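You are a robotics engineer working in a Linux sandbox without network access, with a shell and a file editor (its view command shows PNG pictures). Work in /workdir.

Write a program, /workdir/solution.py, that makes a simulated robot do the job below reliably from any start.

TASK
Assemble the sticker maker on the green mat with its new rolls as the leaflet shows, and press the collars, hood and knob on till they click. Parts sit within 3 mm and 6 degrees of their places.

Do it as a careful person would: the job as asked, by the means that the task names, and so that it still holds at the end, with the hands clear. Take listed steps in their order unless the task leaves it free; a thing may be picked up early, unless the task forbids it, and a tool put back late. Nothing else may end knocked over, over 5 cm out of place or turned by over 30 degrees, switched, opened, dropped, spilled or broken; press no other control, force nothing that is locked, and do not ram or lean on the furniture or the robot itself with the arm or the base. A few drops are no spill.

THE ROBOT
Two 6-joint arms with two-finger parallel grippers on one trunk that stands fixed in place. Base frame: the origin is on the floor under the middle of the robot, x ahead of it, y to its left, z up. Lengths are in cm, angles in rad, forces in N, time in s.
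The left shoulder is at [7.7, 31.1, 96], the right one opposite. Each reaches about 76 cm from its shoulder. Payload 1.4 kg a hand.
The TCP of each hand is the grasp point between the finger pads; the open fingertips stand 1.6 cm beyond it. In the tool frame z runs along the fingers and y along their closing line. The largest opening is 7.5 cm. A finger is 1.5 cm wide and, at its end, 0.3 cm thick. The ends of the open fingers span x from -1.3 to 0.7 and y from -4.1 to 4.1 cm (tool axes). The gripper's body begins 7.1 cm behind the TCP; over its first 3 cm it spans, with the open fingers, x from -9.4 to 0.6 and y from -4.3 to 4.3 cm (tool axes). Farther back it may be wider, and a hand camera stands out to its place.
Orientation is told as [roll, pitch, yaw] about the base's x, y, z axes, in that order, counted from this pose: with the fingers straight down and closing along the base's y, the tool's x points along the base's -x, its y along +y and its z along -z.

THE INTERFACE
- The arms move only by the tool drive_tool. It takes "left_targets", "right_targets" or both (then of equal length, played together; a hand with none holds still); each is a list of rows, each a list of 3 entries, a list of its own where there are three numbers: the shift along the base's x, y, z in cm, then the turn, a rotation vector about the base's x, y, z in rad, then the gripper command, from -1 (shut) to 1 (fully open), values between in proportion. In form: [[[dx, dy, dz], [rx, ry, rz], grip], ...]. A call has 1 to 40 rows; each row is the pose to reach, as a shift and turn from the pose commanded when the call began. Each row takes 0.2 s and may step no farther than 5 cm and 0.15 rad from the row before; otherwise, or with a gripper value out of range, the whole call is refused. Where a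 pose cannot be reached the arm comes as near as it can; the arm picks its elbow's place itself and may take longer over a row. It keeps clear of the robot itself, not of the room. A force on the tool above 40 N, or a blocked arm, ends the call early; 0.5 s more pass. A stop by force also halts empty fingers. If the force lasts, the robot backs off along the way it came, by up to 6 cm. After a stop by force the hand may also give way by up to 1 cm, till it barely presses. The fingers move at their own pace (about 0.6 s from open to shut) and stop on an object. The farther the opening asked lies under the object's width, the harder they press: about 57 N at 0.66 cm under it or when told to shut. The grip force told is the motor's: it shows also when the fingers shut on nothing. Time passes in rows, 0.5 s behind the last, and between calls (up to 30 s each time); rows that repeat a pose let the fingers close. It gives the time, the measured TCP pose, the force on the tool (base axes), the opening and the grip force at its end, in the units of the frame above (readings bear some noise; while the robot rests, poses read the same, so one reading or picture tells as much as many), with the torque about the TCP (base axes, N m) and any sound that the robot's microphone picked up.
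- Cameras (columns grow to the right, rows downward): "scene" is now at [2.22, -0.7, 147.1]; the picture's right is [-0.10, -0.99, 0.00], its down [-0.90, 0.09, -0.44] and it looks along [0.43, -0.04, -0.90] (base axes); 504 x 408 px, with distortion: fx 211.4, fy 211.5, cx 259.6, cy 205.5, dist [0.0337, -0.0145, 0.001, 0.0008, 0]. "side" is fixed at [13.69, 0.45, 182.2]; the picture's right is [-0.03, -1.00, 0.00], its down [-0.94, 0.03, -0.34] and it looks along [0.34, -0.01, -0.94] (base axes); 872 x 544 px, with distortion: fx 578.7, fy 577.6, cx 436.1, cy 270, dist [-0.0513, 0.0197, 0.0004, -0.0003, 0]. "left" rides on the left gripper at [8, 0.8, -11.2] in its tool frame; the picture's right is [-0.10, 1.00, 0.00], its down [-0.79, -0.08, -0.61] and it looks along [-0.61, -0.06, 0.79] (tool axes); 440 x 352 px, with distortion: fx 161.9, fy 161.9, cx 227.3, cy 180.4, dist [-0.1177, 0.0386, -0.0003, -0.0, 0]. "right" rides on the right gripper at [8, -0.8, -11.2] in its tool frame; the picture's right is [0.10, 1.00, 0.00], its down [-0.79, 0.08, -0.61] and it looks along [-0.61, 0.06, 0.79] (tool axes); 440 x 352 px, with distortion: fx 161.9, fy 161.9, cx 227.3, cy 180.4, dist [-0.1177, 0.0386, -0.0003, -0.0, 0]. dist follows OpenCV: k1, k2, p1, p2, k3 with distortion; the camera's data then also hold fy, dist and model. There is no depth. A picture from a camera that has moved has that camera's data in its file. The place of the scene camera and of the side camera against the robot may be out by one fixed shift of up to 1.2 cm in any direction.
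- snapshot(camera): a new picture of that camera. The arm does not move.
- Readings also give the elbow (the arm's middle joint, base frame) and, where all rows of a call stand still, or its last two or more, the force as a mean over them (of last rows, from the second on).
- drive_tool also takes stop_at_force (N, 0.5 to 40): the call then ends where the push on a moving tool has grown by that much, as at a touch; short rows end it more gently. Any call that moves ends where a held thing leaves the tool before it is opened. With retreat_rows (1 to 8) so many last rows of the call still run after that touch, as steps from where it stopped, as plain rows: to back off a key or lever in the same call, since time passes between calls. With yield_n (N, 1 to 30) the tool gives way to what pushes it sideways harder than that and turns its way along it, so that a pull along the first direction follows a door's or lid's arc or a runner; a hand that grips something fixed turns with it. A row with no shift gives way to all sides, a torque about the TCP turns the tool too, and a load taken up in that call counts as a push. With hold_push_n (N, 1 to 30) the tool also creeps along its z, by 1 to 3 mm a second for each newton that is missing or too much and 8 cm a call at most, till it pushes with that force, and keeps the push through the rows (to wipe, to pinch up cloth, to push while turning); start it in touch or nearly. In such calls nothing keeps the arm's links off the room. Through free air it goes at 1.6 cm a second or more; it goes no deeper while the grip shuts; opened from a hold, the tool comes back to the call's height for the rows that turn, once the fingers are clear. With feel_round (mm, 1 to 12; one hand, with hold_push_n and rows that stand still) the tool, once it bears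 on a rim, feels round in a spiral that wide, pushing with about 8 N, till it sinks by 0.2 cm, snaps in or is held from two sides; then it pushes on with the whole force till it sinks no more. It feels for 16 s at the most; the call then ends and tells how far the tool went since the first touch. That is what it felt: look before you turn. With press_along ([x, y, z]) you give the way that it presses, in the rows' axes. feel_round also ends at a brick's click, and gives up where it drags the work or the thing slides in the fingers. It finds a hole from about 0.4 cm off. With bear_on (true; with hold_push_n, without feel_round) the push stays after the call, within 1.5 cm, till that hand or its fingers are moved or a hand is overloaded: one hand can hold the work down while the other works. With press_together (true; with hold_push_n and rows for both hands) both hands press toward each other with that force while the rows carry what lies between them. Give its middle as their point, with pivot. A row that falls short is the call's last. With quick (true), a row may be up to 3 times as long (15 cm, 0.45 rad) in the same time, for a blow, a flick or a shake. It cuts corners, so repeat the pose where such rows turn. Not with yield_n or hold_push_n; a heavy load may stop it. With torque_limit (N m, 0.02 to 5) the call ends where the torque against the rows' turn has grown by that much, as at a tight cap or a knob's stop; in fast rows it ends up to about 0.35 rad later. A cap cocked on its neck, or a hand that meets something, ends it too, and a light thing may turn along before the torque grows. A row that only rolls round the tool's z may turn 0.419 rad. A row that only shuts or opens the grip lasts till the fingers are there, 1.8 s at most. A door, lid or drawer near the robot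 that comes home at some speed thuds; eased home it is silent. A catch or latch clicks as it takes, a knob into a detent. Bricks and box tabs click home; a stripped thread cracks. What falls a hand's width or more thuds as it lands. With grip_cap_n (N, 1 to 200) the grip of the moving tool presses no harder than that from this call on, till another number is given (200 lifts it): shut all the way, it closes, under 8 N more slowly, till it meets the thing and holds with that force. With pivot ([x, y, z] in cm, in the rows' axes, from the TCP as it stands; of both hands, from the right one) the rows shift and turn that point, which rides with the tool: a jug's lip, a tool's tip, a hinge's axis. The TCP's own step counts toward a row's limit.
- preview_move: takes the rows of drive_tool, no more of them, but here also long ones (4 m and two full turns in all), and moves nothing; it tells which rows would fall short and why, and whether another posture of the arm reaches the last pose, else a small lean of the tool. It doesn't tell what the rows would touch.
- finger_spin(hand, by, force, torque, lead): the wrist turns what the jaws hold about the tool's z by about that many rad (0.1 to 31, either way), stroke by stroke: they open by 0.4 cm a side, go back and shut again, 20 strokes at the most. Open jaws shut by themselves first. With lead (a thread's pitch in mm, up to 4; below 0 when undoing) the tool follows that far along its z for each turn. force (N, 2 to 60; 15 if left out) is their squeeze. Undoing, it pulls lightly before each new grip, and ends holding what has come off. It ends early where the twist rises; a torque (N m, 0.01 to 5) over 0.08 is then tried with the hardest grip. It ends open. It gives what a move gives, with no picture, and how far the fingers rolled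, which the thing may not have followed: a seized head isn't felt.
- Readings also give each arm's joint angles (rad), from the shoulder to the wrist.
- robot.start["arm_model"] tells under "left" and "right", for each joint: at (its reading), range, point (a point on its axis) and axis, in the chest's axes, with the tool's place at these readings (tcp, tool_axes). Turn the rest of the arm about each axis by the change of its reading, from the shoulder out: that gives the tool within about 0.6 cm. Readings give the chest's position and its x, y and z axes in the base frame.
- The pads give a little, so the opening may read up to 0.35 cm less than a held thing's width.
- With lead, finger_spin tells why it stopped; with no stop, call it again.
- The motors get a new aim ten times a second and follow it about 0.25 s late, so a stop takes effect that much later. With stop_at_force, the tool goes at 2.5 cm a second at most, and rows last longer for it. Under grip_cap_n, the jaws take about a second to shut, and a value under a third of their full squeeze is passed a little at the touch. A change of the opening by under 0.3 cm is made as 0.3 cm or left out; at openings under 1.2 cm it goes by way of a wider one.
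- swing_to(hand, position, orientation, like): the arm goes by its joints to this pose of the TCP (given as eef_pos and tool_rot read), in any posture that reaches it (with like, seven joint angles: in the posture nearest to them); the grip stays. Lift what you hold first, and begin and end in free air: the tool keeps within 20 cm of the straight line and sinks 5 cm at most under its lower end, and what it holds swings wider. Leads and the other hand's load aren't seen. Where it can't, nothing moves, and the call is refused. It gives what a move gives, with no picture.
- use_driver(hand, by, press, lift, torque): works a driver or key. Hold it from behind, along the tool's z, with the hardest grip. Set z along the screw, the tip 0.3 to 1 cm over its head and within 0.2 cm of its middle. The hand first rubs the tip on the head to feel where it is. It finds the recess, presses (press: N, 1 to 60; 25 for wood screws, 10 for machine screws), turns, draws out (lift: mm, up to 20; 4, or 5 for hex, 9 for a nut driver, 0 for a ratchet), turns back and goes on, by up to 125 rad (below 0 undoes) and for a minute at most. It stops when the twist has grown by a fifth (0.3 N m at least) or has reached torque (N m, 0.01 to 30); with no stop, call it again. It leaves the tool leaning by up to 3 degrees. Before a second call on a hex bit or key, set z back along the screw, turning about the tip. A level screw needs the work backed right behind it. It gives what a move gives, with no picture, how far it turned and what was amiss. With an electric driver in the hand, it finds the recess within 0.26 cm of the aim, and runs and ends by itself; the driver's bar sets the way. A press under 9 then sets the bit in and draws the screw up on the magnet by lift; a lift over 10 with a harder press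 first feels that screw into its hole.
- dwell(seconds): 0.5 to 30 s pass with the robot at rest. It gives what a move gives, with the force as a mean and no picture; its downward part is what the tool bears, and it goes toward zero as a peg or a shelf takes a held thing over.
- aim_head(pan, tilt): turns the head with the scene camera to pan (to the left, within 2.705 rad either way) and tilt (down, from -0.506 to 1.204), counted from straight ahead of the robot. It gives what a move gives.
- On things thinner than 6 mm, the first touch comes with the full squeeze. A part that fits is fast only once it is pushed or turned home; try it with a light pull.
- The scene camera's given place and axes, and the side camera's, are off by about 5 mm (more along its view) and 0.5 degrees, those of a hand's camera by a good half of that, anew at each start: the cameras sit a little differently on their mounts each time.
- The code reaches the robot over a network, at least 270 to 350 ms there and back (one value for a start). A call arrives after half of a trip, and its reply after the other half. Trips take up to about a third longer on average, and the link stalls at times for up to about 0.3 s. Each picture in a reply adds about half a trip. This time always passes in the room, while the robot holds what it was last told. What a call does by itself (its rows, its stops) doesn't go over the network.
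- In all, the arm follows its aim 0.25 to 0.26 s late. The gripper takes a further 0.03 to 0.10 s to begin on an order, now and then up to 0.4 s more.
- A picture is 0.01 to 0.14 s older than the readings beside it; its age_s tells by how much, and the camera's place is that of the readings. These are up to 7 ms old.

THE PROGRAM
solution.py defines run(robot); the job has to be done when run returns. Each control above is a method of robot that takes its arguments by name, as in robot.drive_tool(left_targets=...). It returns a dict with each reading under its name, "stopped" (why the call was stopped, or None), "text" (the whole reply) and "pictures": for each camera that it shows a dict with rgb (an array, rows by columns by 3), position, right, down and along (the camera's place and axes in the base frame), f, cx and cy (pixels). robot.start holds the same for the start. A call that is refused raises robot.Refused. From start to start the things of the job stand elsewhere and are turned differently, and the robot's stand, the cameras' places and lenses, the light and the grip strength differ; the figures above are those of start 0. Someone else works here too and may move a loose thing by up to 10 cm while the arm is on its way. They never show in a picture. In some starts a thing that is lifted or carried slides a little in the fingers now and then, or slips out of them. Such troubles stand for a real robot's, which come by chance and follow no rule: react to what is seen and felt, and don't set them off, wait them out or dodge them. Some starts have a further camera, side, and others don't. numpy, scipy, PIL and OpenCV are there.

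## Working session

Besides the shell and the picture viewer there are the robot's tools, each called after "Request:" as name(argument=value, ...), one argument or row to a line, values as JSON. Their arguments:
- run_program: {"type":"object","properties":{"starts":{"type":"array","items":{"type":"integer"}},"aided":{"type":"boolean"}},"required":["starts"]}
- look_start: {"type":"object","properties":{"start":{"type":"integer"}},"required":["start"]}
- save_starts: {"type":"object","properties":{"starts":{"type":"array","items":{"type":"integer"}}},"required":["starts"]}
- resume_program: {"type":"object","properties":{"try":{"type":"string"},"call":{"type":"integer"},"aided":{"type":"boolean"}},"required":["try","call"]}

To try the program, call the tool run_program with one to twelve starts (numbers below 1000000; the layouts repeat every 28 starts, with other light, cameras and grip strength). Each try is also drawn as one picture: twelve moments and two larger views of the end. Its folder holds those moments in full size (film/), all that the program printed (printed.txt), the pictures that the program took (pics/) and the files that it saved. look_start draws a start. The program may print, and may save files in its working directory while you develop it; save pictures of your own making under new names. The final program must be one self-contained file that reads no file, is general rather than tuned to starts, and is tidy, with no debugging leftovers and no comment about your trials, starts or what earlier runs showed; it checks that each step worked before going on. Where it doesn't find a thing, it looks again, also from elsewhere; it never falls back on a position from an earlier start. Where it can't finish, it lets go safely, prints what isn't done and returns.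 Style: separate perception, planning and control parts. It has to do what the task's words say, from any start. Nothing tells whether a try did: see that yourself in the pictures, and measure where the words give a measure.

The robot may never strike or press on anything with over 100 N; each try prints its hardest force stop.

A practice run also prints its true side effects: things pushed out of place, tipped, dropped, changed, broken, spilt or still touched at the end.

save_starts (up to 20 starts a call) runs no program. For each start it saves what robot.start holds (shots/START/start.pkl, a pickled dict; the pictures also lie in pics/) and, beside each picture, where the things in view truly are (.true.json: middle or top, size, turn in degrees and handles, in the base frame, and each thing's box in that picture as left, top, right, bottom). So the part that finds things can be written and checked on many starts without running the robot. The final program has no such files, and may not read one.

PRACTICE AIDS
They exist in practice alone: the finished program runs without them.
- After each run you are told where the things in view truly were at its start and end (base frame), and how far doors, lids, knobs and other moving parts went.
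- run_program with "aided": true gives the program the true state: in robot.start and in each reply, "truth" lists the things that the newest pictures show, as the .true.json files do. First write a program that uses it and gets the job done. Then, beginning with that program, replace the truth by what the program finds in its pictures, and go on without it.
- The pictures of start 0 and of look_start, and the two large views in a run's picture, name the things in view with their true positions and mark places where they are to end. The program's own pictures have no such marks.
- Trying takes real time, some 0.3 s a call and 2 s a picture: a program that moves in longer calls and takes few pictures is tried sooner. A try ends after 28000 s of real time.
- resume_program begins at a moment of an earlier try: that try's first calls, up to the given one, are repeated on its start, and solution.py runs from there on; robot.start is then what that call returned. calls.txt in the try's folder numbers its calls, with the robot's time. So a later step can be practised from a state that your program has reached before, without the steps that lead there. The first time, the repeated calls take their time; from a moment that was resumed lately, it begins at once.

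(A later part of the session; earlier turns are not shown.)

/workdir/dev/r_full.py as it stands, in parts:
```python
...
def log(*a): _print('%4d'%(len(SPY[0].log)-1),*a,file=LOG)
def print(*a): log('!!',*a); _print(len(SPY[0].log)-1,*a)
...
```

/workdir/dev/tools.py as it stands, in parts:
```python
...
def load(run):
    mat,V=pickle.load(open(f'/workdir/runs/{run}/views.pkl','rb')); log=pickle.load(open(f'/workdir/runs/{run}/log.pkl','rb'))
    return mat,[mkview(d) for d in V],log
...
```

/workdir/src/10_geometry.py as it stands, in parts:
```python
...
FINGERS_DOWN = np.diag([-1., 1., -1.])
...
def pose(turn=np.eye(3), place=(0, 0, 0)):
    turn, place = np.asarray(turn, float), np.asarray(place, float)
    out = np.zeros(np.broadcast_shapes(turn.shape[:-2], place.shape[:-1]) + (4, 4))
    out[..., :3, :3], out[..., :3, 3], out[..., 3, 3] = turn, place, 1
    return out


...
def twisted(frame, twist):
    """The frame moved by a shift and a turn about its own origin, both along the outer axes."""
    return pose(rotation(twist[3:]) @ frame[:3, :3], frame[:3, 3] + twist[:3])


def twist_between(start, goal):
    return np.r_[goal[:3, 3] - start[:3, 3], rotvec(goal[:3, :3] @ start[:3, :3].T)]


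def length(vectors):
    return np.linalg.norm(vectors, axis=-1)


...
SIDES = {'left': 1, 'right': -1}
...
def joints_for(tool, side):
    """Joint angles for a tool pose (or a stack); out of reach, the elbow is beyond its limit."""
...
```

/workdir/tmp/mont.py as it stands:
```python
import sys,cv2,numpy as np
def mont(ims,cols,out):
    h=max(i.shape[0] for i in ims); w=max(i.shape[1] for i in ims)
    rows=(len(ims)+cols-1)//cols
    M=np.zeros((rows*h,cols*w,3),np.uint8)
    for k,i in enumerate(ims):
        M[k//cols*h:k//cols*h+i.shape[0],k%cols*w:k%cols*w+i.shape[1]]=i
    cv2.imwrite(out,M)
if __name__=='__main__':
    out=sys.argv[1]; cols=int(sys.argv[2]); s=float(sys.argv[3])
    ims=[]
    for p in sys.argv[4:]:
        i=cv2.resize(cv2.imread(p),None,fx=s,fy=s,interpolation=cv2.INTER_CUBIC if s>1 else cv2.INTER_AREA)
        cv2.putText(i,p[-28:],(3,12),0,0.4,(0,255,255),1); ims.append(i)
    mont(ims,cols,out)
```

Request:
run_program(
  starts=[0,1,2,3,5,6,8,10],
  aided=true,
)

```text
start 0: the program ran to its end; ended at 1645 s after 827 calls; force stops 0; side effects: none; picture: runs/023_start0/film.png
truly, at the start (base frame, cm): sticker maker base middle [62.2, -4.1, 77.8], turned -16.0 degrees; adhesive roll middle [55.5, 19.4, 76.8], turned -180.0 degrees; pinch roller middle [39.9, -4.6, 76.8], turned -124.0 degrees; backing paper roll middle [47.7, 11.1, 76.8], turned -178.0 degrees; pinch roller middle [68.1, 18.9, 76.8], turned 40.0 degrees; take-up spool middle [47.0, 27.4, 78.2], turned -85.0 degrees; exit guide middle [44.5, -8.0, 76.9], turned -90.0 degrees; retaining collar middle [38.3, 25.3, 75.0], turned -49.0 degrees; retaining collar middle [39.5, 14.7, 75.4], turned 162.0 degrees; clear hood middle [61.0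, -24.2, 78.5], turned -90.0 degrees; winding knob middle [41.4, -18.8, 75.8], turned -122.0 degrees
truly, at the end (base frame, cm): sticker maker base middle [53.3, -22.0, 77.8], turned 60.0 degrees; adhesive roll middle [47.9, -24.7, 77.8], turned -137.0 degrees; pinch roller middle [52.9, -20.4, 77.8], turned -23.0 degrees; backing paper roll middle [53.7, -28.0, 77.8], turned -114.0 degrees; pinch roller middle [54.8, -21.4, 77.8], turned -159.0 degrees; take-up spool middle [53.1, -15.5, 79.2], turned -83.0 degrees; exit guide middle [57.6, -18.0, 77.9], turned -120.0 degrees; retaining collar middle [53.6, -28.0, 80.3], turned -115.0 degrees; retaining collar middle [47.9, -24.7, 80.3], turned -145.0 degrees; clear hood middle [53.2, -22.0, 79.6], turned 60.0 degrees; winding knob middle [41.4, -18.8, 75.8], turned -122.0 degrees
428 The collar is no longer where it was.
428 Note: the collar has been moved.
505 Note: the hood is not where it was.
523 Note: the hood is not where it was.
542 Note: the hood is not where it was.
602 Note: the right hand was stopped (stopped in row 4 (right hand): the arm was blocked; the commanded pose is now the measured one).
615 Note: the hood is not where it was.
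792 The base is no longer where it was.
826 Cannot go on: the hood is not to be found
827 LEFT ['hood', 'knob']

start 1: the program ran to its end; ended at 758 s after 404 calls; force stops 0; side effects: none; picture: runs/023_start1/film.png
truly, at the start (base frame, cm): sticker maker base middle [43.5, 3.0, 77.8], turned -90.0 degrees; adhesive roll middle [54.7, 25.2, 76.8], turned -142.0 degrees; pinch roller middle [34.5, 28.0, 76.8], turned 17.0 degrees; backing paper roll middle [56.9, 12.6, 76.6], turned -159.0 degrees; pinch roller middle [41.9, 16.0, 76.8], turned 73.0 degrees; take-up spool middle [47.9, 16.8, 78.2], turned -71.0 degrees; exit guide middle [29.5, -3.0, 76.9], turned -90.0 degrees; retaining collar middle [32.5, -7.3, 75.4], turned -96.0 degrees; retaining collar middle [50.1, 35.7, 75.4], turned 45.0 degrees; clear hood middle [47.1, -16.9, 78.5], turned 17.0 degrees; winding knob middle [23.4, 8.9, 75.6], turned 70.0 degrees; green project board middle [40.0, 3.0, 74.9], turned -90.0 degrees
truly, at the end (base frame, cm): sticker maker base middle [43.4, 3.0, 77.8], turned -90.0 degrees; adhesive roll middle [46.7, 8.0, 77.8], turned -176.0 degrees; pinch roller middle [42.4, 1.8, 77.8], turned 18.0 degrees; backing paper roll middle [40.2, 7.9, 77.8], turned -171.0 degrees; pinch roller middle [44.5, 1.7, 77.8], turned 44.0 degrees; take-up spool middle [46.9, -2.6, 79.2], turned -97.0 degrees; exit guide middle [41.9, -2.6, 77.9], turned -89.0 degrees; retaining collar middle [40.2, 8.0, 80.3], turned -69.0 degrees; retaining collar middle [46.8, 8.0, 80.3], turned 7.0 degrees; clear hood middle [43.5, 3.0, 79.6], turned -90.0 degrees; winding knob middle [46.9, -2.6, 82.3], turned -36.0 degrees
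404 LEFT []

start 2: the program ran to its end; ended at 717 s after 397 calls; force stops 0; side effects: none; picture: runs/023_start2/film.png
truly, at the start (base frame, cm): sticker maker base middle [42.7, -4.9, 77.8], turned -90.0 degrees; adhesive roll middle [56.4, 10.8, 76.6], turned -103.0 degrees; pinch roller middle [45.6, 13.7, 76.8], turned 63.0 degrees; backing paper roll middle [27.9, 23.1, 76.8], turned -180.0 degrees; pinch roller middle [38.3, 18.7, 76.8], turned -102.0 degrees; take-up spool middle [54.2, -6.3, 78.2], turned -102.0 degrees; exit guide middle [28.7, -10.8, 76.9], turned -90.0 degrees; retaining collar middle [36.5, 23.1, 75.4], turned 88.0 degrees; retaining collar middle [52.7, -0.1, 75.4], turned 84.0 degrees; clear hood middle [43.6, -28.7, 78.5], turned 0.0 degrees; winding knob middle [29.7, -28.6, 75.8], turned 161.0 degrees; green project board middle [39.3, -4.9, 74.9], turned -90.0 degrees; sticker maker leaflet middle [72.0, -10.7, 87.3], turned -88.0 degrees
truly, at the end (base frame, cm): sticker maker base middle [42.7, -4.9, 77.8], turned -90.0 degrees; adhesive roll middle [46.0, 0.1, 77.8], turned -144.0 degrees; pinch roller middle [43.7, -6.1, 77.8], turned 51.0 degrees; backing paper roll middle [39.4, 0.2, 77.8], turned -166.0 degrees; pinch roller middle [41.6, -6.1, 77.8], turned -82.0 degrees; take-up spool middle [46.1, -10.3, 79.2], turned -131.0 degrees; exit guide middle [41.1, -10.4, 77.9], turned -91.0 degrees; retaining collar middle [46.0, 0.1, 80.3], turned 62.0 degrees; retaining collar middle [39.4, 0.2, 80.3], turned 96.0 degrees; clear hood middle [42.7, -4.8, 79.6], turned -90.0 degrees; winding knob middle [46.1, -10.3, 82.3], turned -166.0 degrees
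397 LEFT []

start 3: the program ran to its end; ended at 1441 s after 798 calls; force stops 0; side effects: none; picture: runs/023_start3/film.png
truly, at the start (base frame, cm): sticker maker base middle [54.3, 5.6, 77.8], turned 166.0 degrees; adhesive roll middle [32.2, 20.5, 76.8], turned 107.0 degrees; pinch roller middle [31.7, -2.3, 76.8], turned -68.0 degrees; backing paper roll middle [50.2, 31.5, 76.8], turned 135.0 degrees; pinch roller middle [60.8, 28.9, 76.8], turned 42.0 degrees; take-up spool middle [34.3, -22.3, 78.2], turned -95.0 degrees; exit guide middle [34.5, -3.0, 76.9], turned -90.0 degrees; retaining collar middle [29.8, -9.6, 75.4], turned 5.0 degrees; retaining collar middle [61.5, 21.0, 75.1], turned 24.0 degrees; clear hood middle [51.0, -19.2, 78.5], turned -90.0 degrees; winding knob middle [40.4, -11.7, 75.8], turned -155.0 degrees; green project board middle [45.0, 3.0, 74.9], turned -90.0 degrees
truly, at the end (base frame, cm): sticker maker base middle [45.9, 10.3, 77.8], turned 155.0 degrees; adhesive roll middle [49.1, 5.3, 77.8], turned 118.0 degrees; pinch roller middle [44.3, 9.9, 77.8], turned -128.0 degrees; backing paper roll middle [51.8, 11.1, 77.8], turned 77.0 degrees; pinch roller middle [45.2, 11.8, 77.8], turned -65.0 degrees; take-up spool middle [39.5, 9.5, 79.2], turned -76.0 degrees; exit guide middle [41.3, 14.0, 78.0], turned 155.0 degrees; retaining collar middle [49.1, 5.2, 80.3], turned 10.0 degrees; retaining collar middle [51.8, 11.2, 80.3], turned -96.0 degrees; clear hood middle [48.9, 5.4, 79.9], turned -101.0 degrees; winding knob middle [41.2, -11.0, 75.8], turned -155.0 degrees
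394 Note: the hand does not get to the collar.
413 Note: the hand does not get to the collar.
430 Note: the hand does not get to the collar.
585 Note: the base is not where it was.
612 Note: the right hand was stopped (stopped in row 3 (right hand): the arm was blocked; the commanded pose is now the measured one).
632 Note: the right hand was stopped (stopped in row 7 (right hand): the arm was blocked; the commanded pose is now the measured one).
723 The hood is no longer where it was.
797 Cannot go on: the base is not to be found
798 LEFT ['hood', 'knob']

start 5: the program ran to its end; ended at 1000 s after 553 calls; force stops 0; side effects: none; picture: runs/023_start5/film.png
truly, at the start (base frame, cm): sticker maker base middle [48.7, 0.0, 77.8], turned 25.0 degrees; adhesive roll middle [38.5, 22.2, 76.8], turned -105.0 degrees; pinch roller middle [57.9, 16.8, 75.0], turned 88.0 degrees; backing paper roll middle [30.4, 26.0, 76.8], turned -175.0 degrees; pinch roller middle [47.9, 33.5, 75.0], turned 12.0 degrees; take-up spool middle [23.7, 6.3, 78.2], turned 113.0 degrees; exit guide middle [28.9, -7.9, 76.9], turned -89.0 degrees; retaining collar middle [53.3, 28.9, 75.4], turned -111.0 degrees; retaining collar middle [34.3, 16.1, 75.4], turned -104.0 degrees; clear hood middle [43.7, -20.8, 78.5], turned -167.0 degrees; winding knob middle [28.9, -13.5, 75.8], turned -74.0 degrees; green project board middle [39.3, -1.8, 74.9], turned -89.0 degrees; sticker maker leaflet middle [73.7, -3.3, 87.3], turned -88.0 degrees
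truly, at the end (base frame, cm): sticker maker base middle [43.3, 2.2, 77.8], turned 25.0 degrees; adhesive roll middle [37.3, 3.1, 77.8], turned -94.0 degrees; pinch roller middle [44.7, 1.7, 77.8], turned 150.0 degrees; backing paper roll middle [40.0, -2.9, 77.8], turned 138.0 degrees; pinch roller middle [43.8, 3.6, 77.8], turned -114.0 degrees; take-up spool middle [46.8, 7.6, 79.2], turned 140.0 degrees; exit guide middle [48.9, 3.1, 77.9], turned -155.0 degrees; retaining collar middle [40.1, -2.9, 80.3], turned -154.0 degrees; retaining collar middle [37.3, 3.1, 80.3], turned -120.0 degrees; clear hood middle [43.2, 2.2, 79.6], turned 25.0 degrees; winding knob middle [46.8, 7.6, 82.3], turned -43.0 degrees
225 The adhesive roll is no longer where it was.
225 Note: the adhesive roll has been moved.
553 LEFT []

start 6: the program ran to its end; ended at 1218 s after 661 calls; force stops 6, the hardest at 46 N; side effects: none; picture: runs/023_start6/film.png
truly, at the start (base frame, cm): sticker maker base middle [56.7, 6.9, 77.8], turned 177.0 degrees; adhesive roll middle [67.0, 25.3, 76.6], turned 108.0 degrees; pinch roller middle [61.0, 18.6, 76.8], turned -120.0 degrees; backing paper roll middle [34.8, 34.7, 76.8], turned -2.0 degrees; pinch roller middle [52.6, 17.6, 76.8], turned -115.0 degrees; take-up spool middle [34.7, 24.6, 78.2], turned -155.0 degrees; exit guide middle [39.1, 2.3, 76.9], turned -91.0 degrees; retaining collar middle [47.8, 40.3, 75.4], turned -125.0 degrees; retaining collar middle [51.5, 26.0, 75.4], turned 30.0 degrees; clear hood middle [54.7, -16.5, 78.5], turned -108.0 degrees; winding knob middle [38.6, 15.4, 75.8], turned -129.0 degrees; green project board middle [49.8, 8.1, 74.9], turned -91.0 degrees
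truly, at the end (base frame, cm): sticker maker base middle [46.9, 24.8, 77.8], turned -73.0 degrees; adhesive roll middle [48.6, 30.6, 77.8], turned -154.0 degrees; pinch roller middle [46.3, 23.4, 77.8], turned -93.0 degrees; backing paper roll middle [42.3, 28.7, 77.8], turned -19.0 degrees; pinch roller middle [48.3, 24.0, 77.8], turned -43.0 degrees; take-up spool middle [51.8, 20.6, 79.2], turned -58.0 degrees; exit guide middle [47.0, 19.1, 77.9], turned -73.0 degrees; retaining collar middle [43.3, 40.2, 75.4], turned -158.0 degrees; retaining collar middle [49.9, 4.2, 75.4], turned 3.0 degrees; clear hood middle [54.9, -16.5, 78.5], turned -108.0 degrees; winding knob middle [38.8, 15.4, 75.8], turned -129.0 degrees
379 The backing roll has slid in the fingers.
493 Note: the left hand was stopped (stopped in row 4 (left hand): the arm was blocked; the commanded pose is now the measured one).
501 Note: the left hand was stopped (stopped in row 3 (left hand): the force on the tool passed its limit at 42 N (the readings are from after the stop); the commanded pose is now the measured one).
505 Note: the left hand was stopped (stopped in row 13 (left hand): the force on the tool passed its limit at 44 N (the readings are from after the stop); the commanded pose is now the measured one).
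509 Note: the left hand was stopped (stopped in row 13 (left hand): the force on the tool passed its limit at 44 N (the readings are from after the stop); the commanded pose is now the measured one).
513 Note: the left hand does not get where it should.
516 Note: the left hand was stopped (stopped in row 14 (left hand): the arm was blocked (hand on something outside); the commanded pose is now the measured one).
520 Note: the left hand was stopped (stopped in row 13 (left hand): the force on the tool passed its limit at 40 N (the readings are from after the stop); the commanded pose is now the measured one).
524 Note: the left hand was stopped (stopped in row 12 (left hand): the force on the tool passed its limit at 46 N (the readings are from after the stop); the commanded pose is now the measured one).
530 The collar is no longer where it was.
531 Note: the left hand was stopped (stopped in row 3 (left hand): the force on the tool passed its limit at 44 N (the readings are from after the stop); the commanded pose is now the measured one).
566 Note: the base is not where it was.
660 Cannot go on: the base is not to be found
661 LEFT ['collar', 'collar', 'hood', 'knob']

start 8: the program ran to its end; ended at 651 s after 365 calls; force stops 0; side effects: none; picture: runs/023_start8/film.png
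truly, at the start (base frame, cm): sticker maker base middle [55.1, 4.3, 77.8], turned -121.0 degrees; adhesive roll middle [56.9, 27.8, 76.8], turned -91.0 degrees; pinch roller middle [38.3, 22.9, 76.8], turned 126.0 degrees; backing paper roll middle [32.1, 9.5, 76.8], turned -2.0 degrees; pinch roller middle [38.6, 29.0, 76.8], turned 43.0 degrees; take-up spool middle [33.7, -21.7, 78.2], turned -79.0 degrees; exit guide middle [34.3, -2.8, 76.9], turned -91.0 degrees; retaining collar middle [37.2, 16.0, 75.4], turned 40.0 degrees; retaining collar middle [34.2, 24.8, 75.4], turned 170.0 degrees; clear hood middle [50.5, -19.3, 78.5], turned -91.0 degrees; winding knob middle [34.4, -11.5, 75.8], turned -148.0 degrees; green project board middle [44.9, 3.0, 74.9], turned -91.0 degrees
truly, at the end (base frame, cm): sticker maker base middle [48.8, 6.9, 77.8], turned -121.0 degrees; adhesive roll middle [54.2, 9.4, 77.8], turned -113.0 degrees; pinch roller middle [49.0, 5.3, 77.8], turned 104.0 degrees; backing paper roll middle [48.6, 12.9, 77.8], turned 24.0 degrees; pinch roller middle [47.2, 6.4, 77.8], turned 5.0 degrees; take-up spool middle [48.9, 0.4, 79.2], turned -53.0 degrees; exit guide middle [44.6, 2.9, 77.9], turned -121.0 degrees; retaining collar middle [54.2, 9.5, 80.3], turned 46.0 degrees; retaining collar middle [48.6, 12.9, 80.3], turned 157.0 degrees; clear hood middle [48.8, 6.9, 79.6], turned -121.0 degrees; winding knob middle [48.9, 0.4, 82.3], turned -129.0 degrees
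82 The roller is no longer where it was.
82 Note: the roller has been moved.
365 LEFT []

start 10: the program ran to its end; ended at 1063 s after 557 calls; force stops 2, the hardest at 45 N; side effects: none; picture: runs/023_start10/film.png
truly, at the start (base frame, cm): sticker maker base middle [58.0, -8.1, 77.8], turned 100.0 degrees; adhesive roll middle [45.4, 24.0, 76.8], turned 179.0 degrees; pinch roller middle [39.9, 23.2, 76.8], turned 39.0 degrees; backing paper roll middle [56.9, 24.6, 76.8], turned -77.0 degrees; pinch roller middle [50.1, 16.8, 76.8], turned 123.0 degrees; take-up spool middle [37.1, 3.0, 78.2], turned 44.0 degrees; exit guide middle [39.4, -14.3, 76.9], turned -90.0 degrees; retaining collar middle [59.7, 15.7, 75.4], turned 11.0 degrees; retaining collar middle [43.5, 14.3, 75.4], turned -76.0 degrees; clear hood middle [57.3, -33.1, 78.5], turned 115.0 degrees; winding knob middle [36.5, -30.6, 75.8], turned -109.0 degrees; green project board middle [49.8, -8.3, 74.9], turned -90.0 degrees
truly, at the end (base frame, cm): sticker maker base middle [53.8, -3.9, 77.8], turned 100.0 degrees; adhesive roll middle [51.4, -9.4, 77.8], turned 172.0 degrees; pinch roller middle [54.6, -2.6, 77.8], turned 24.0 degrees; backing paper roll middle [57.8, -8.3, 77.8], turned -65.0 degrees; pinch roller middle [52.5, -3.0, 77.8], turned 134.0 degrees; take-up spool middle [49.5, 0.9, 79.2], turned 54.0 degrees; exit guide middle [54.4, 1.8, 77.9], turned -81.0 degrees; retaining collar middle [57.9, -8.3, 80.3], turned -19.0 degrees; retaining collar middle [51.3, -9.4, 80.3], turned -102.0 degrees; clear hood middle [53.8, -4.0, 79.6], turned 100.0 degrees; winding knob middle [41.6, -4.3, 75.8], turned -64.0 degrees
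34 The base is no longer where it was.
34 Note: the base has been moved.
311 Note: the left hand was stopped (stopped in row 4 (left hand): the arm was blocked; the commanded pose is now the measured one).
377 Note: the right hand was stopped (stopped in row 4 (right hand): the arm was blocked; the commanded pose is now the measured one).
382 The hood has slid in the fingers.
435 Note: the base is not where it was.
450 Note: the right hand was stopped (stopped in row 13 (right hand): the arm was blocked; the commanded pose is now the measured one).
460 Note: the right hand was stopped (stopped in row 14 (right hand): the force on the tool passed its limit at 45 N (the readings are from after the stop); the commanded pose is now the measured one).
470 Note: the right hand was stopped (stopped in row 14 (right hand): the force on the tool passed its limit at 44 N (the readings are from after the stop); the commanded pose is now the measured one).
556 Cannot go on: the base is not to be found
557 LEFT ['knob']
```

```bash
cd /workdir; cat > dev/lg.sh <<'E'
#!/bin/bash
# lg.sh RUN a b [exclude-regex]
awk -v a=$2 -v b=$3 '$1>=a && $1<=b && $2!="dwell" && $2!="short"' /workdir/runs/$1/log.txt | grep -vE "${4:-ZZZ}" | sed 's/  */ /g' | cut -c1-150
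E
chmod +x dev/lg.sh; for s in 0 3 6 10; do grep -c dwell runs/023_start$s/log.txt; done; dev/lg.sh 023_start0 495 640 'hover|grasp'; grep -h short runs/023_*/log.txt | cut -c1-170
```

```text
8
58
2
4
 498 refit hood [-0.2 -2.3 -0.0 | 0.0 0.0 0.1] 0.58 n219 T(-0.1 2.5 -0.0 t0/0) OFFGRID
 502 refit hood [-0.4 0.6 -0.0 | 0.0 -0.0 -0.3] 0.61 n224 T(0.3 1.9 0.0 t0/0) OFFGRID
 505 refit hood [-0.4 1.3 0.0 | -0.0 0.0 -1.0] 0.25 n261 T(0.7 0.6 0.0 t0/0) 
 505 !! Note: the hood is not where it was.
 512 LEG hood right c9.6 w3.9 take y0 p54 [ 6.01 -22.19] t0 put y89 p54 [2.01 0.09] t0 
 516 refit hood [0.4 -0.1 0.0 | -0.0 0.0 -0.0] 0.58 n215 T(-0.5 0.0 -0.0 t0/0) OFFGRID
 520 refit hood [-0.1 -0.9 0.0 | -0.0 -0.0 0.3] 0.50 n223 T(-0.4 0.9 -0.1 t0/0) OFFGRID
 523 refit hood [0.4 1.3 0.0 | 0.0 -0.0 -0.2] 0.26 n261 T(-0.8 -0.3 -0.1 t0/0) 
 523 !! Note: the hood is not where it was.
 530 LEG hood right c11.6 w3.9 take y0 p54 [ 6.02 -22.18] t0 put y89 p54 [2.01 0.09] t0 
 534 refit hood [-0.2 -0.4 0.0 | -0.0 -0.0 0.2] 0.47 n219 T(0.1 0.2 -0.0 t0/0) OFFGRID
 538 refit hood [0.0 -1.6 0.0 | -0.0 0.0 0.4] 0.51 n223 T(0.0 1.8 -0.1 t0/0) OFFGRID
 542 refit hood [-0.3 -0.2 -0.0 | -0.0 -0.0 0.3] 0.24 n263 T(0.3 2.0 -0.1 t0/0) 
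 542 !! Note: the hood is not where it was.
 549 LEG hood right c12.4 w3.9 take y-0 p22 [ 6.02 -22.19] t0 put y30 p22 [ 2. -20.] t0 relay
 551 refit hood [0.0 0.0 0.0 | -0.0 -0.0 0.0] 0.53 n293 T(-0.1 -0.1 -0.0 t0/0) 
 553 refit hood [0.3 -0.2 0.0 | -0.0 0.0 0.0] 0.52 n287 T(-0.4 0.1 -0.0 t0/0) 
 559 refit hood [-0.1 0.0 0.0 | -0.0 -0.0 0.0] 0.49 n270 T(-0.3 0.1 -0.0 t0/0) 
 561 held [1.7 -0.8 2.0 | -0.2 0.2 0.1] [0.0 0.0 0.0 | 0.0 0.0 0.0] 3.97
 563 inhand w3.97 T(0.5 0.5 -0.4 t2/1) 
 565 inhand w3.97 T(-0.6 1.0 0.8 t1/1) 
 567 inhand w3.97 T(-0.7 0.4 1.0 t1/1) 
 573 refit hood [-1.9 1.1 -0.0 | 0.0 -0.0 -0.0] 0.58 n299 T(0.4 -0.3 0.0 t0/0) 
 573 LEG hood right c6.1 w1.3 take y-60 p38 [ 1.87 -19.87] t0 put y-1 p38 [2.01 0.09] t0 
 575 refit hood [-0.3 -0.4 0.0 | -0.0 -0.0 0.3] 0.59 n200 T(0.7 0.0 -0.0 t0/0) 
 577 refit hood [0.8 -0.3 0.0 | 0.0 0.0 -0.0] 0.58 n220 T(-0.1 0.4 -0.0 t0/0) 
 582 refit hood [-0.2 0.1 0.0 | 0.0 0.0 -0.1] 0.55 n199 T(0.1 0.3 -0.1 t0/0) 
 585 held [-1.8 -0.6 -0.6 | 0.2 0.2 0.5] [0.0 0.0 0.0 | 0.0 0.0 0.0] 1.36
 587 inhand w1.36 T(0.5 1.8 0.6 t2/2) 
 589 inhand w1.36 T(-1.4 0.9 -0.1 t3/3) 
 589 refit base [0.2 0.2 -0.0 | 0.0 0.0 0.0] 0.60 n751 
 592 inhand w1.36 T(-0.8 1.1 0.0 t0/0) 
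 592 refit base [-0.0 -0.0 -0.0 | 0.0 0.0 -0.0] 0.63 n695 
 595 touch [0.4 0.3 5.7 | -0.1 -0.2 0.0]
 596 press 1 [0.9, -0.8, 0.7]
 597 pushed [0.7 -0.4 2.6 | -0.0 -0.3 -0.3]
 598 lowered [0.9 -0.5 2.3 | -0.0 -0.3 -0.2]
 599 press 1 [2.1, 0.0, 7.3]
 600 press 1 [1.8, 0.3, 10.4]
 601 press 1 [0.6, 2.2, 18.5]
 602 !! Note: the right hand was stopped (stopped in row 4 (right hand): the arm was blocked; the commanded pose is now the measured one).
 605 inhand w1.36 T(-1.0 0.2 2.6 t6/6) 
 609 inhand w1.36 T(-1.6 -1.4 0.9 t1/1) 
 615 refit hood [0.4 0.2 0.0 | 0.0 0.0 -1.0] 0.21 n224 T(2.2 -3.1 11.0 t0/0) 
 615 !! Note: the hood is not where it was.
 798 short 385 ["left hand out of reach, approached as far as the arm can: row 2 (row 2: the arm can't take that pose"]
 798 short 386 ["left hand out of reach, approached as far as the arm can: row 3 (row 3: the arm can't take that pose"]
 798 short 387 ['left hand out of reach, approached as far as the arm can: row 2 (row 2: the arm is stretched; short ']
 798 short 388 ['left hand out of reach, approached as far as the arm can: row 2 (row 2: the arm is stretched; short ']
 798 short 389 ['left hand out of reach, approached as far as the arm can: row 2 (row 2: the arm is stretched; short ']
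 798 short 404 ["left hand out of reach, approached as far as the arm can: row 3 (row 3: the arm can't take that pose"]
 798 short 405 ["left hand out of reach, approached as far as the arm can: row 2 (row 2: the arm can't take that pose"]
 798 short 407 ["left hand out of reach, approached as far as the arm can: row 1 (row 1: the arm can't take that pose"]
 798 short 423 ["left hand out of reach, approached as far as the arm can: row 2 (row 2: the arm can't take that pose"]
 798 short 424 ["left hand out of reach, approached as far as the arm can: row 4 (row 4: the arm can't take that pose"]
 798 short 426 ['left hand out of reach, approached as far as the arm can: row 1 (row 1: the arm is stretched; short ']
 798 short 427 ['left hand out of reach, approached as far as the arm can: row 5 (row 5: the arm is stretched; short ']
 798 short 429 ['left hand out of reach, approached as far as the arm can: row 1 (row 1: the arm is stretched; short ']
 798 short 430 ['left hand out of reach, approached as far as the arm can: row 1 (row 1: the arm is stretched; short ']
 798 short 437 ["left hand out of reach, approached as far as the arm can: row 1 (row 1: the arm can't take that pose"]
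 798 short 583 ['right hand out of reach, approached as far as the arm can: row 23 (row 23: joint 4 at its end (1 is ']
 798 short 586 ["right hand out of reach, approached as far as the arm can: row 1 (row 1: the arm can't take that pos"]
 365 short 310 ["right hand out of reach, approached as far as the arm can: row 17 (row 17: the arm can't take that p"]
```

```bash
cd /workdir/dev; cat > t42.py <<'E'
from tools import *
run=sys.argv[1]; log=pickle.load(open(f'/workdir/runs/{run}/log.pkl','rb'))
for c in range(int(sys.argv[2]),int(sys.argv[3])+1):
    n,k,r=log[c]
    if n!='drive_tool': print(c,n); continue
    a=[a for a in SIDES if a+'_targets' in k][0]; t=k[a+'_targets']
    print(c,a[0],len(t),np.array(t[-1][0]),np.degrees(t[-1][1]).round(1),'->',np.array(r[a+'_eef_pos']),np.degrees(r[a+'_tool_rot']).round(1),'F',r[a+'_wrist_force'],'q',np.delete(r[a+'_joint angles'],2),[l[:60] for l in r['text'].split('\n') if l.startswith('heard')],(r['stopped'] or '')[:60])
E
python t42.py 023_start0 597 603; python t42.py 023_start6 488 494; python t42.py 023_start10 307 312;  python t42.py 023_start10 373 378
```

```text
597 r 4 [1.2  0.58 1.95] [ 1.6 -3.5 -0.3] -> [56.21 -1.24 83.92] [ -4.  -40.2   6. ] F [0.3, -0.3, -1.1] q [0.6  0.93 1.14 0.46 1.94 0.4 ] [] 
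598 r 3 [-0.02  0.02 -0.26] [0.  0.2 0.2] -> [56.23 -1.26 83.89] [ -4.  -40.2   6.1] F [0.3, 0.4, 0.2] q [0.6  0.93 1.14 0.46 1.94 0.4 ] [] 
599 r 4 [-2.93 -1.43 -4.41] [-3.8  8.1  0.7] -> [56.07 -1.18 83.64] [ -3.7 -39.7   6.2] F [2.1, 0.0, 7.3] q [0.6  0.93 1.14 0.46 1.94 0.4 ] [] 
600 r 4 [-2.79 -1.41 -3.33] [-3.2  7.   0.5] -> [55.88 -1.17 83.39] [ -3.6 -39.2   6.3] F [1.8, 0.3, 10.4] q [0.6  0.93 1.14 0.47 1.93 0.4 ] [] 
601 r 4 [-2.99 -1.54 -2.89] [-3.1  7.1  0.3] -> [55.73 -1.21 83.15] [ -3.7 -38.7   6.5] F [0.6, 2.2, 18.5] q [0.6  0.93 1.15 0.47 1.93 0.4 ] [] 
602 r 4 [-3.14 -1.64 -2.43] [-3.   7.1  0.1] -> [56.2  -1.23 83.68] [ -3.7 -39.9   6. ] F [1.4, 1.5, 2.7] q [0.6  0.93 1.14 0.46 1.94 0.4 ] ['heard: snap'] stopped in row 4 (right hand): the arm was blocked; the comm
603 r 7 [-0.01 -0.13  8.  ] [-0.  0. -0.] -> [53.91 -2.41 86.44] [ -7.  -31.8   8.4] F [-0.4, 0.3, -5.9] q [0.59 0.93 0.98 0.78 1.91 0.4 ] [] 
488 l 4 [ 1.07 -0.58  1.7 ] [-1.6 -2.9 -0. ] -> [56.39  2.82 81.47] [  1.  -27.7 -31.8] F [-1.8, 0.2, -0.4] q [ 0.5   1.06  0.91  0.69  1.56 -0.05] [] 
489 l 3 [ 0.02 -0.05 -0.21] [-0.1 -0.  -0.1] -> [56.36  2.78 81.47] [  1.  -27.7 -31.9] F [-1.3, 0.6, -0.5] q [ 0.5   1.06  0.91  0.69  1.56 -0.05] [] 
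490 l 4 [-2.58  1.4  -3.82] [3.6 6.7 0. ] -> [56.21  2.76 81.23] [  0.9 -27.4 -31.9] F [-0.9, -0.2, 8.2] q [ 0.5   1.06  0.91  0.69  1.56 -0.05] [] 
491 l 4 [-2.41  1.3  -2.93] [3.1 5.7 0. ] -> [56.1   2.84 81.1 ] [  1.1 -27.  -32. ] F [-2.9, 1.9, 13.1] q [ 0.5   1.07  0.92  0.69  1.56 -0.05] [] 
492 l 4 [-2.56  1.38 -2.6 ] [3.1 5.7 0. ] -> [55.94  2.94 80.98] [  1.  -26.6 -32. ] F [-1.5, 0.2, 17.6] q [ 0.5   1.07  0.92  0.69  1.56 -0.05] [] 
493 l 4 [-2.67  1.44 -2.26] [3.1 5.7 0. ] -> [56.35  2.81 81.31] [  0.8 -27.5 -31.7] F [-0.6, -0.5, 0.5] q [ 0.5   1.07  0.91  0.69  1.56 -0.05] ['heard: snap'] stopped in row 4 (left hand): the arm was blocked; the comma
494 l 4 [0.01 0.03 2.5 ] [ 0.  0. -0.] -> [55.37  3.38 81.44] [  0.6 -24.5 -31.6] F [-0.2, -0.7, -4.3] q [ 0.49  1.07  0.89  0.76  1.56 -0.05] [] 
307 l 4 [-1.32  1.   -2.62] [2.9 3.8 0.1] -> [57.39 -7.92 82.28] [ -2.4 -45.7 -37.9] F [-2.4, 1.7, 2.9] q [ 0.62  1.08  0.97  0.29  1.5  -0.03] [] 
308 l 4 [ 1.32 -1.    2.62] [-2.9 -3.8 -0.1] -> [57.51 -8.01 82.51] [ -2.5 -46.  -37.9] F [1.5, -1.3, 1.4] q [ 0.62  1.08  0.97  0.29  1.5  -0.03] [] 
309 l 3 [-0.06 -0.1  -0.13] [-0.2 -0.1 -0. ] -> [57.42 -8.11 82.44] [ -2.5 -46.  -38. ] F [0.2, -0.5, 1.9] q [ 0.62  1.08  0.97  0.29  1.5  -0.03] [] 
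310 l 4 [-3.27  2.46 -5.83] [6.7 8.9 0.2] -> [57.26 -8.1  82.13] [ -2.6 -45.8 -38. ] F [0.7, -0.4, 8.1] q [ 0.62  1.09  0.98  0.28  1.5  -0.03] [] 
311 l 4 [-3.23  2.41 -4.31] [5.8 7.6 0.1] -> [57.6  -8.25 82.59] [ -2.6 -46.9 -37.8] F [-0.3, 0.8, 0.2] q [ 0.62  1.08  0.98  0.27  1.5  -0.03] [] stopped in row 4 (left hand): the arm was blocked; the comma
312 l 4 [0.   0.02 2.  ] [-0. -0. -0.] -> [57.29 -7.98 83.39] [ -2.6 -45.7 -37.8] F [1.6, -0.8, -1.0] q [ 0.62  1.07  0.96  0.32  1.5  -0.03] [] 
373 r 4 [1.4  0.76 2.08] [ 2.2 -3.9 -0.3] -> [53.28 -3.57 84.19] [  4.9 -46.6   4.5] F [-2.1, -0.8, 0.3] q [0.56 0.67 1.67 0.02 1.84 0.34] [] 
374 r 4 [-0.07  0.07 -0.44] [-0.1  0.2  0.3] -> [53.24 -3.49 84.18] [  4.9 -46.6   4.5] F [-2.3, 0.5, 0.6] q [0.56 0.67 1.67 0.02 1.84 0.34] [] 
375 r 4 [-3.4  -1.86 -4.64] [-5.   9.1  0.7] -> [53.04 -3.42 83.61] [  4.9 -45.9   4.7] F [0.8, 0.3, 6.1] q [0.57 0.68 1.67 0.02 1.83 0.34] [] 
376 r 4 [-3.26 -1.81 -3.38] [-4.2  7.8  0.5] -> [52.82 -3.51 83.26] [  4.5 -45.4   5.2] F [0.2, -0.8, 11.3] q [0.57 0.69 1.67 0.03 1.83 0.34] [] 
377 r 4 [-3.5  -1.97 -2.79] [-4.1  7.9  0.4] -> [53.2  -3.58 83.78] [  4.9 -46.5   4.3] F [0.2, -0.3, 1.2] q [0.56 0.68 1.67 0.01 1.84 0.34] [] stopped in row 4 (right hand): the arm was blocked; the comm
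378 r 7 [ 0.03 -0.06  8.02] [ 0. -0.  0.] -> [52.05 -4.32 89.26] [  2.4 -42.5   6.4] F [0.0, -0.1, -1.5] q [0.56 0.58 1.55 0.31 1.83 0.34] [] 
```

```bash
cd /workdir/dev; cat > t43.py <<'E'
from tools import *
import re
for run in sorted(sum([glob.glob(f'/workdir/runs/{a}_*') for a in sys.argv[1:]],[])):
    log=pickle.load(open(run+'/log.pkl','rb')); kind=None; calls=[]
    for l in open(run+'/log.txt'):
        w=l.split()
        if len(w)>2 and w[1]=='LEG': kind=w[2]
        if len(w)>1 and w[1]=='lowered' and kind in('collar','hood','knob'):
            c=int(w[0]); n,k,r=log[c]; a=[a for a in SIDES if a+'_targets' in k][0]; s=SIDES[a]
            q0=np.delete(r[a+'_joint angles'],2); cmd=pose(Rotation.from_euler('xyz',r[a+'_tool_rot']).as_matrix()@FINGERS_DOWN,r[a+'_eef_pos']); p0=cmd.copy(); o=''
            for j in range(c+1,c+6):
                n,k,r=log[j]
                if n!='drive_tool' or k[a+'_targets'][-1][0][2]>0: break
                t=k[a+'_targets'][-1]; cmd=twisted(cmd,np.r_[t[0],t[1]]); dq=joints_for(cmd,s)-q0
                o+=' F%.0f%s%s'%(r[a+'_wrist_force'][2],'*' if 'snap' in r['text'] else '','B' if r['stopped'] else '')
                if r['stopped']: break
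            print(run[-11:],c,kind,'p%.0f'%np.degrees(np.arccos(-p0[2,2])),'h',w[4],o,' dq',dq[1:4],'d %.1f'%length(twist_between(p0,cmd)[:3]))
E
python t43.py 021 022 023
```

```text
021_start11 291 collar p9 h 1.6  F9 F14 F20 F24*  dq [ 0.14  0.07 -0.01] d 8.6
021_start11 418 collar p1 h 1.1  F8 F14 F18*  dq [ 0.09  0.04 -0.09] d 4.7
021_start11 462 hood p25 h 3.2  F6 F11 F17*  dq [0.12 0.07 0.1 ] d 10.0
021_start11 493 knob p18 h 2.6  F5 F11 F18*  dq [0.11 0.07 0.06] d 8.9
/022_start1 330 collar p10 h 1.8  F10 F14 F20*  dq [ 0.11  0.06 -0.  ] d 6.8
/022_start1 359 collar p5 h 1.3  F11 F16 F21*  dq [ 0.09  0.05 -0.04] d 5.1
/022_start1 391 hood p15 h 1.3  F4 F11 F16 F21*  dq [0.15 0.08 0.06] d 11.0
/022_start2 301 collar p14 h 1.6  F8 F13 F20*  dq [0.11 0.06 0.03] d 8.1
/022_start3 499 collar p21 h 1.2  F8 F14 F21*  dq [0.13 0.07 0.1 ] d 10.4
/022_start7 321 collar p26 h 1.7  F5 F13 F17 F21*  dq [0.16 0.1  0.18] d 14.6
/022_start7 350 collar p21 h 1.5  F9 F13 F19*  dq [0.11 0.07 0.09] d 9.1
/022_start7 423 hood p15 h 2.5  F5 F10 F16 F21*  dq [0.16 0.08 0.07] d 11.2
/022_start7 452 knob p17 h 2.1  F7 F14 F18*  dq [0.12 0.07 0.06] d 8.9
/022_start8 257 collar p17 h 1.9  F6 F14 F18*  dq [0.12 0.07 0.06] d 9.4
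/022_start8 285 collar p7 h 1.9  F8 F13 F20*  dq [ 0.1   0.06 -0.02] d 6.4
/023_start0 412 collar p18 h 2.5  F7 F13 F19*  dq [0.12 0.07 0.07] d 9.7
/023_start0 487 collar p22 h 1.5  F9 F15 F19*  dq [0.12 0.07 0.1 ] d 10.2
/023_start0 598 hood p40 h 2.3  F7 F10 F18 F3*B  dq [0.17 0.11 0.27] d 18.6
/023_start1 274 collar p10 h 2.1  F8 F14 F18*  dq [ 0.1   0.06 -0.  ] d 6.8
/023_start1 303 collar p5 h 1.9  F8 F15 F21*  dq [ 0.09  0.05 -0.04] d 5.1
/023_start1 337 hood p16 h 1.5  F6 F11 F15 F22*  dq [0.15 0.09 0.07] d 11.1
/023_start1 396 knob p18 h 0.7  F8 F14 F17*  dq [0.11 0.06 0.06] d 8.6
023_start10 276 collar p26 h 1.9  F8 F13 F18 F21*  dq [0.15 0.1  0.18] d 13.8
023_start10 309 collar p46 h 0.6  F8 F0B  dq [0.1  0.06 0.2 ] d 13.0
023_start10 346 collar p27 h 1.0  F5 F13 F17*  dq [0.13 0.08 0.12] d 11.6
023_start10 374 hood p47 h 4.3  F6 F11 F1B  dq [0.13 0.09 0.28] d 15.9
023_start10 413 hood p24 h 5.3  F4 F8 F15 F19*  dq [0.17 0.09 0.16] d 14.1
/023_start2 274 collar p13 h 1.7  F10 F15 F20*  dq [0.11 0.06 0.03] d 8.0
/023_start2 321 collar p20 h 1.7  F8 F13 F17*  dq [0.1  0.06 0.09] d 8.4
/023_start2 350 hood p6 h 1.9  F6 F13 F18 F23*  dq [ 0.13  0.07 -0.03] d 8.1
/023_start2 389 knob p6 h 2.3  F9 F14 F17*  dq [ 0.1   0.05 -0.04] d 5.9
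/023_start3 363 collar p21 h 2.0  F9 F14 F21*  dq [0.12 0.07 0.1 ] d 10.4
/023_start3 556 collar p17 h 3.8  F6 F12 F17*  dq [0.12 0.07 0.06] d 9.2
/023_start5 444 collar p3 h 1.3  F8 F13 F20*  dq [ 0.09  0.04 -0.09] d 4.9
/023_start5 473 collar p9 h 1.8  F9 F15 F20*  dq [ 0.11  0.06 -0.01] d 6.8
/023_start5 505 hood p6 h 2.7  F6 F12 F17*  dq [0.11 0.07 0.06] d 9.1
/023_start5 545 knob p10 h 3.9  F5 F13 F16*  dq [ 0.11  0.06 -0.01] d 6.6
/023_start6 489 collar p28 h 2.1  F8 F13 F18 F0*B  dq [0.17 0.1  0.2 ] d 16.4
/023_start8 259 collar p17 h 2.3  F6 F14 F16*  dq [0.12 0.06 0.07] d 9.3
/023_start8 285 collar p8 h 1.7  F9 F14 F20*  dq [ 0.1   0.05 -0.02] d 6.4
/023_start8 328 hood p30 h 2.2  F3 F9 F16*  dq [0.13 0.08 0.16] d 12.6
/023_start8 357 knob p18 h 1.9  F7 F15 F18*  dq [0.12 0.07 0.06] d 9.1
```

```bash
cd /workdir; dev/lg.sh 023_start10 412 470 'hover|grasp|press'; dev/lg.sh 023_start3 380 440 'hover|press';  dev/lg.sh 023_start3 556 615 'hover|press'; grep dwell runs/023_start3/log.txt | awk '{printf "%s ",$3}'
```

```text
 412 touch [0.0 1.0 3.9 | 0.4 -0.3 0.1]
 413 lowered [0.5 1.1 5.3 | 0.3 -0.2 -0.1]
 421 seated hood [-0.2 0.5 0.2 | 0.0 -0.2 0.2] 0.55 n352 T(0.5 0.4 0.7 t0/0) [0.55, 0.55, 0.23, 0.21, 0.2, 0.24]
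 421 LEG knob right c4.9 w3.3 take y6 p20 [-13.37 -22.3 ] t0 put y39 p20 [-0.34 9.12] t0 
 423 refit knob [-0.4 -0.0 -0.0 | 0.0 -0.0 0.9] 0.67 n73 T(1.0 -0.0 -0.5 t0/0) 
 425 refit knob [-0.1 0.1 -0.0 | -0.0 0.0 -0.5] 0.67 n74 T(1.1 -0.1 -0.5 t0/0) 
 429 refit knob [-0.1 -0.3 -0.0 | 0.0 0.0 -0.9] 0.60 n74 T(1.2 0.2 -0.5 t0/0) 
 431 held [0.2 -0.0 1.1 | 0.5 0.2 1.3] [0.0 -0.0 0.0 | -0.1 -0.0 0.1] 3.27
 433 inhand w3.29 T(2.0 -0.1 -0.6 t0/0) 
 435 inhand w3.27 T(0.2 1.6 -1.1 t1/0) 
 435 refit base [-0.1 -0.2 -0.0 | 0.0 0.0 0.3] 0.34 n797 
 435 !! Note: the base is not where it was.
 438 inhand w3.27 T(1.3 0.2 -0.9 t0/0) 
 440 inhand w3.27 T(1.2 0.3 -0.6 t4/5) 
 442 inhand w3.27 T(0.4 1.3 -0.4 t4/4) 
 444 inhand w3.27 T(1.0 0.0 -1.0 t1/1) 
 446 inhand w3.27 T(0.5 0.9 -0.8 t4/4) 
 448 inhand w3.27 T(0.8 1.8 -1.2 t4/4) 
 450 !! Note: the right hand was stopped (stopped in row 13 (right hand): the arm was blocked; the commanded pose is now the measured one).
 453 inhand w3.24 T(-0.0 0.2 4.2 t53/1) 
 455 inhand w3.25 T(-0.3 0.4 4.6 t50/5) 
 457 inhand w3.25 T(-0.2 0.8 4.8 t50/4) 
 460 !! Note: the right hand was stopped (stopped in row 14 (right hand): the force on the tool passed its limit at 45 N (the readings are from after 
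 463 inhand w3.23 T(0.3 0.1 8.0 t13/1) 
 465 inhand w3.23 T(0.9 1.3 8.0 t9/5) 
 467 inhand w3.23 T(0.3 1.4 7.9 t10/4) 
 470 !! Note: the right hand was stopped (stopped in row 14 (right hand): the force on the tool passed its limit at 44 N (the readings are from after 
 380 refit collar [-0.3 -0.0 0.2 | 0.2 -0.7 -0.6] 0.76 n174 T(1.0 0.1 -0.6 t35/36) 
 384 refit collar [-0.0 0.1 -0.1 | -0.2 -0.2 0.4] 0.76 n169 T(1.1 -0.0 -0.5 t35/36) 
 392 refit collar [0.0 -0.0 -0.1 | -0.2 0.1 0.5] 0.82 n174 T(1.0 -0.0 -0.5 t35/36) 
 394 grasp [7.1 -1.7 -0.8 | -0.3 -2.6 -0.2]
 394 !! Note: the hand does not get to the collar.
 395 LEG collar left c14.9 w2.4 take y3 p24 [16.22 18. ] t36 put y-50 p54 [12. 24.] t6 relay
 399 refit collar [0.7 -0.2 -0.6 | -0.0 -0.3 0.0] 0.75 n173 T(0.4 0.2 0.1 t34/36) 
 403 refit collar [0.2 0.0 -0.2 | 0.0 0.2 -0.0] 0.78 n169 T(0.2 0.1 0.3 t34/36) 
 411 refit collar [0.1 -0.2 -0.0 | -0.0 -0.2 0.1] 0.74 n172 T(0.1 0.3 0.3 t34/35) 
 413 grasp [-4.8 2.0 1.8 | 0.3 0.5 0.2]
 413 !! Note: the hand does not get to the collar.
 414 LEG collar left c15.6 w2.4 take y-22 p26 [16.31 17.97] t35 put y-50 p54 [12. 24.] t6 relay
 418 refit collar [0.2 -0.0 -0.1 | -0.0 -0.2 0.1] 0.70 n171 T(-1.0 0.3 -0.6 t33/35) 
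 422 refit collar [0.0 -0.0 -0.1 | 0.1 -0.2 -0.3] 0.72 n159 T(-1.1 0.3 -0.6 t33/35) 
 428 refit collar [0.3 -0.0 -0.1 | -0.1 -0.7 0.0] 0.72 n166 T(-1.3 0.3 -0.5 t33/34) 
 430 grasp [-4.6 0.3 -14.0 | 0.0 2.2 0.1]
 430 !! Note: the hand does not get to the collar.
 431 LEG collar left c16.9 w2.4 take y20 p32 [16.36 17.97] t34 put y-50 p54 [12.02 23.98] t11 relay
 436 refit collar [0.3 -0.1 -0.2 | -0.0 -0.5 -0.2] 0.74 n167 T(-1.6 0.4 -0.3 t32/34) 
 440 refit collar [-0.2 0.1 0.2 | -0.1 0.2 0.2] 0.68 n183 T(-1.4 0.3 -0.6 t32/34) 
 556 lowered [-0.2 0.5 3.8 | 0.1 -0.4 -0.1]
 563 seated collar [-0.3 0.0 0.2 | -0.3 -0.1 -0.0] 0.81 n41 T(-1.0 0.6 0.2 t0/0) [0.81, 0.42, 0.41, 0.33, 0.19, 0.17]
 563 LEG hood right c7.4 w1.3 take y90 p46 [ 6.05 -22.21] t0 put y-15 p46 [3.96 6. ] t0 
 566 refit hood [0.1 0.5 0.0 | 0.0 -0.0 0.3] 0.61 n189 T(-0.5 -0.4 -0.0 t0/0) 
 570 refit hood [-0.1 0.9 0.0 | -0.0 0.0 -0.4] 0.40 n185 T(-0.5 -1.3 -0.1 t0/0) 
 576 refit hood [0.3 0.1 0.0 | 0.0 0.0 0.0] 0.34 n204 T(-0.8 -1.4 -0.1 t0/0) 
 578 grasp [-1.7 0.3 0.6 | 0.2 0.1 0.0]
 580 held [0.4 -0.5 -0.2 | -0.1 -0.3 0.0] [0.0 0.0 0.0 | 0.0 0.0 0.0] 1.34
 582 inhand w1.34 T(-1.7 -2.1 -0.0 t2/2) 
 585 inhand w1.34 T(17.6 -6.2 -0.0 t5/5) 
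 585 refit base [0.0 0.5 0.0 | 0.0 -0.0 0.7] 0.21 n640 
 585 !! Note: the base is not where it was.
 588 inhand w1.34 T(17.1 0.8 -7.0 t20/20) 
 590 inhand w1.34 T(12.0 14.3 -9.3 t27/26) 
 594 inhand w1.34 T(0.1 19.1 -6.9 t22/21) OFFGRID
 596 inhand w1.34 T(16.6 1.2 -7.0 t19/19) 
 598 inhand w1.34 T(11.1 11.7 -7.9 t26/26) 
 602 inhand w1.34 T(0.2 18.7 -7.4 t21/21) OFFGRID
 605 inhand w1.38 T(6.5 1.6 -3.4 t19/1) 
 611 inhand w1.42 T(4.3 3.8 -3.0 t20/5) 
 612 !! Note: the right hand was stopped (stopped in row 3 (right hand): the arm was blocked; the commanded pose is now the measured one).
8 276 379 383 391 398 402 410 417 421 435 439 445 569 593 601 610 616 620 624 629 636 640 644 649 665 669 673 677 681 685 689 693 697 701 705 710 714 718 722 726 730 734 738 743 747 751 755 759 763 767 772 776 780 784 788 792 796 
```

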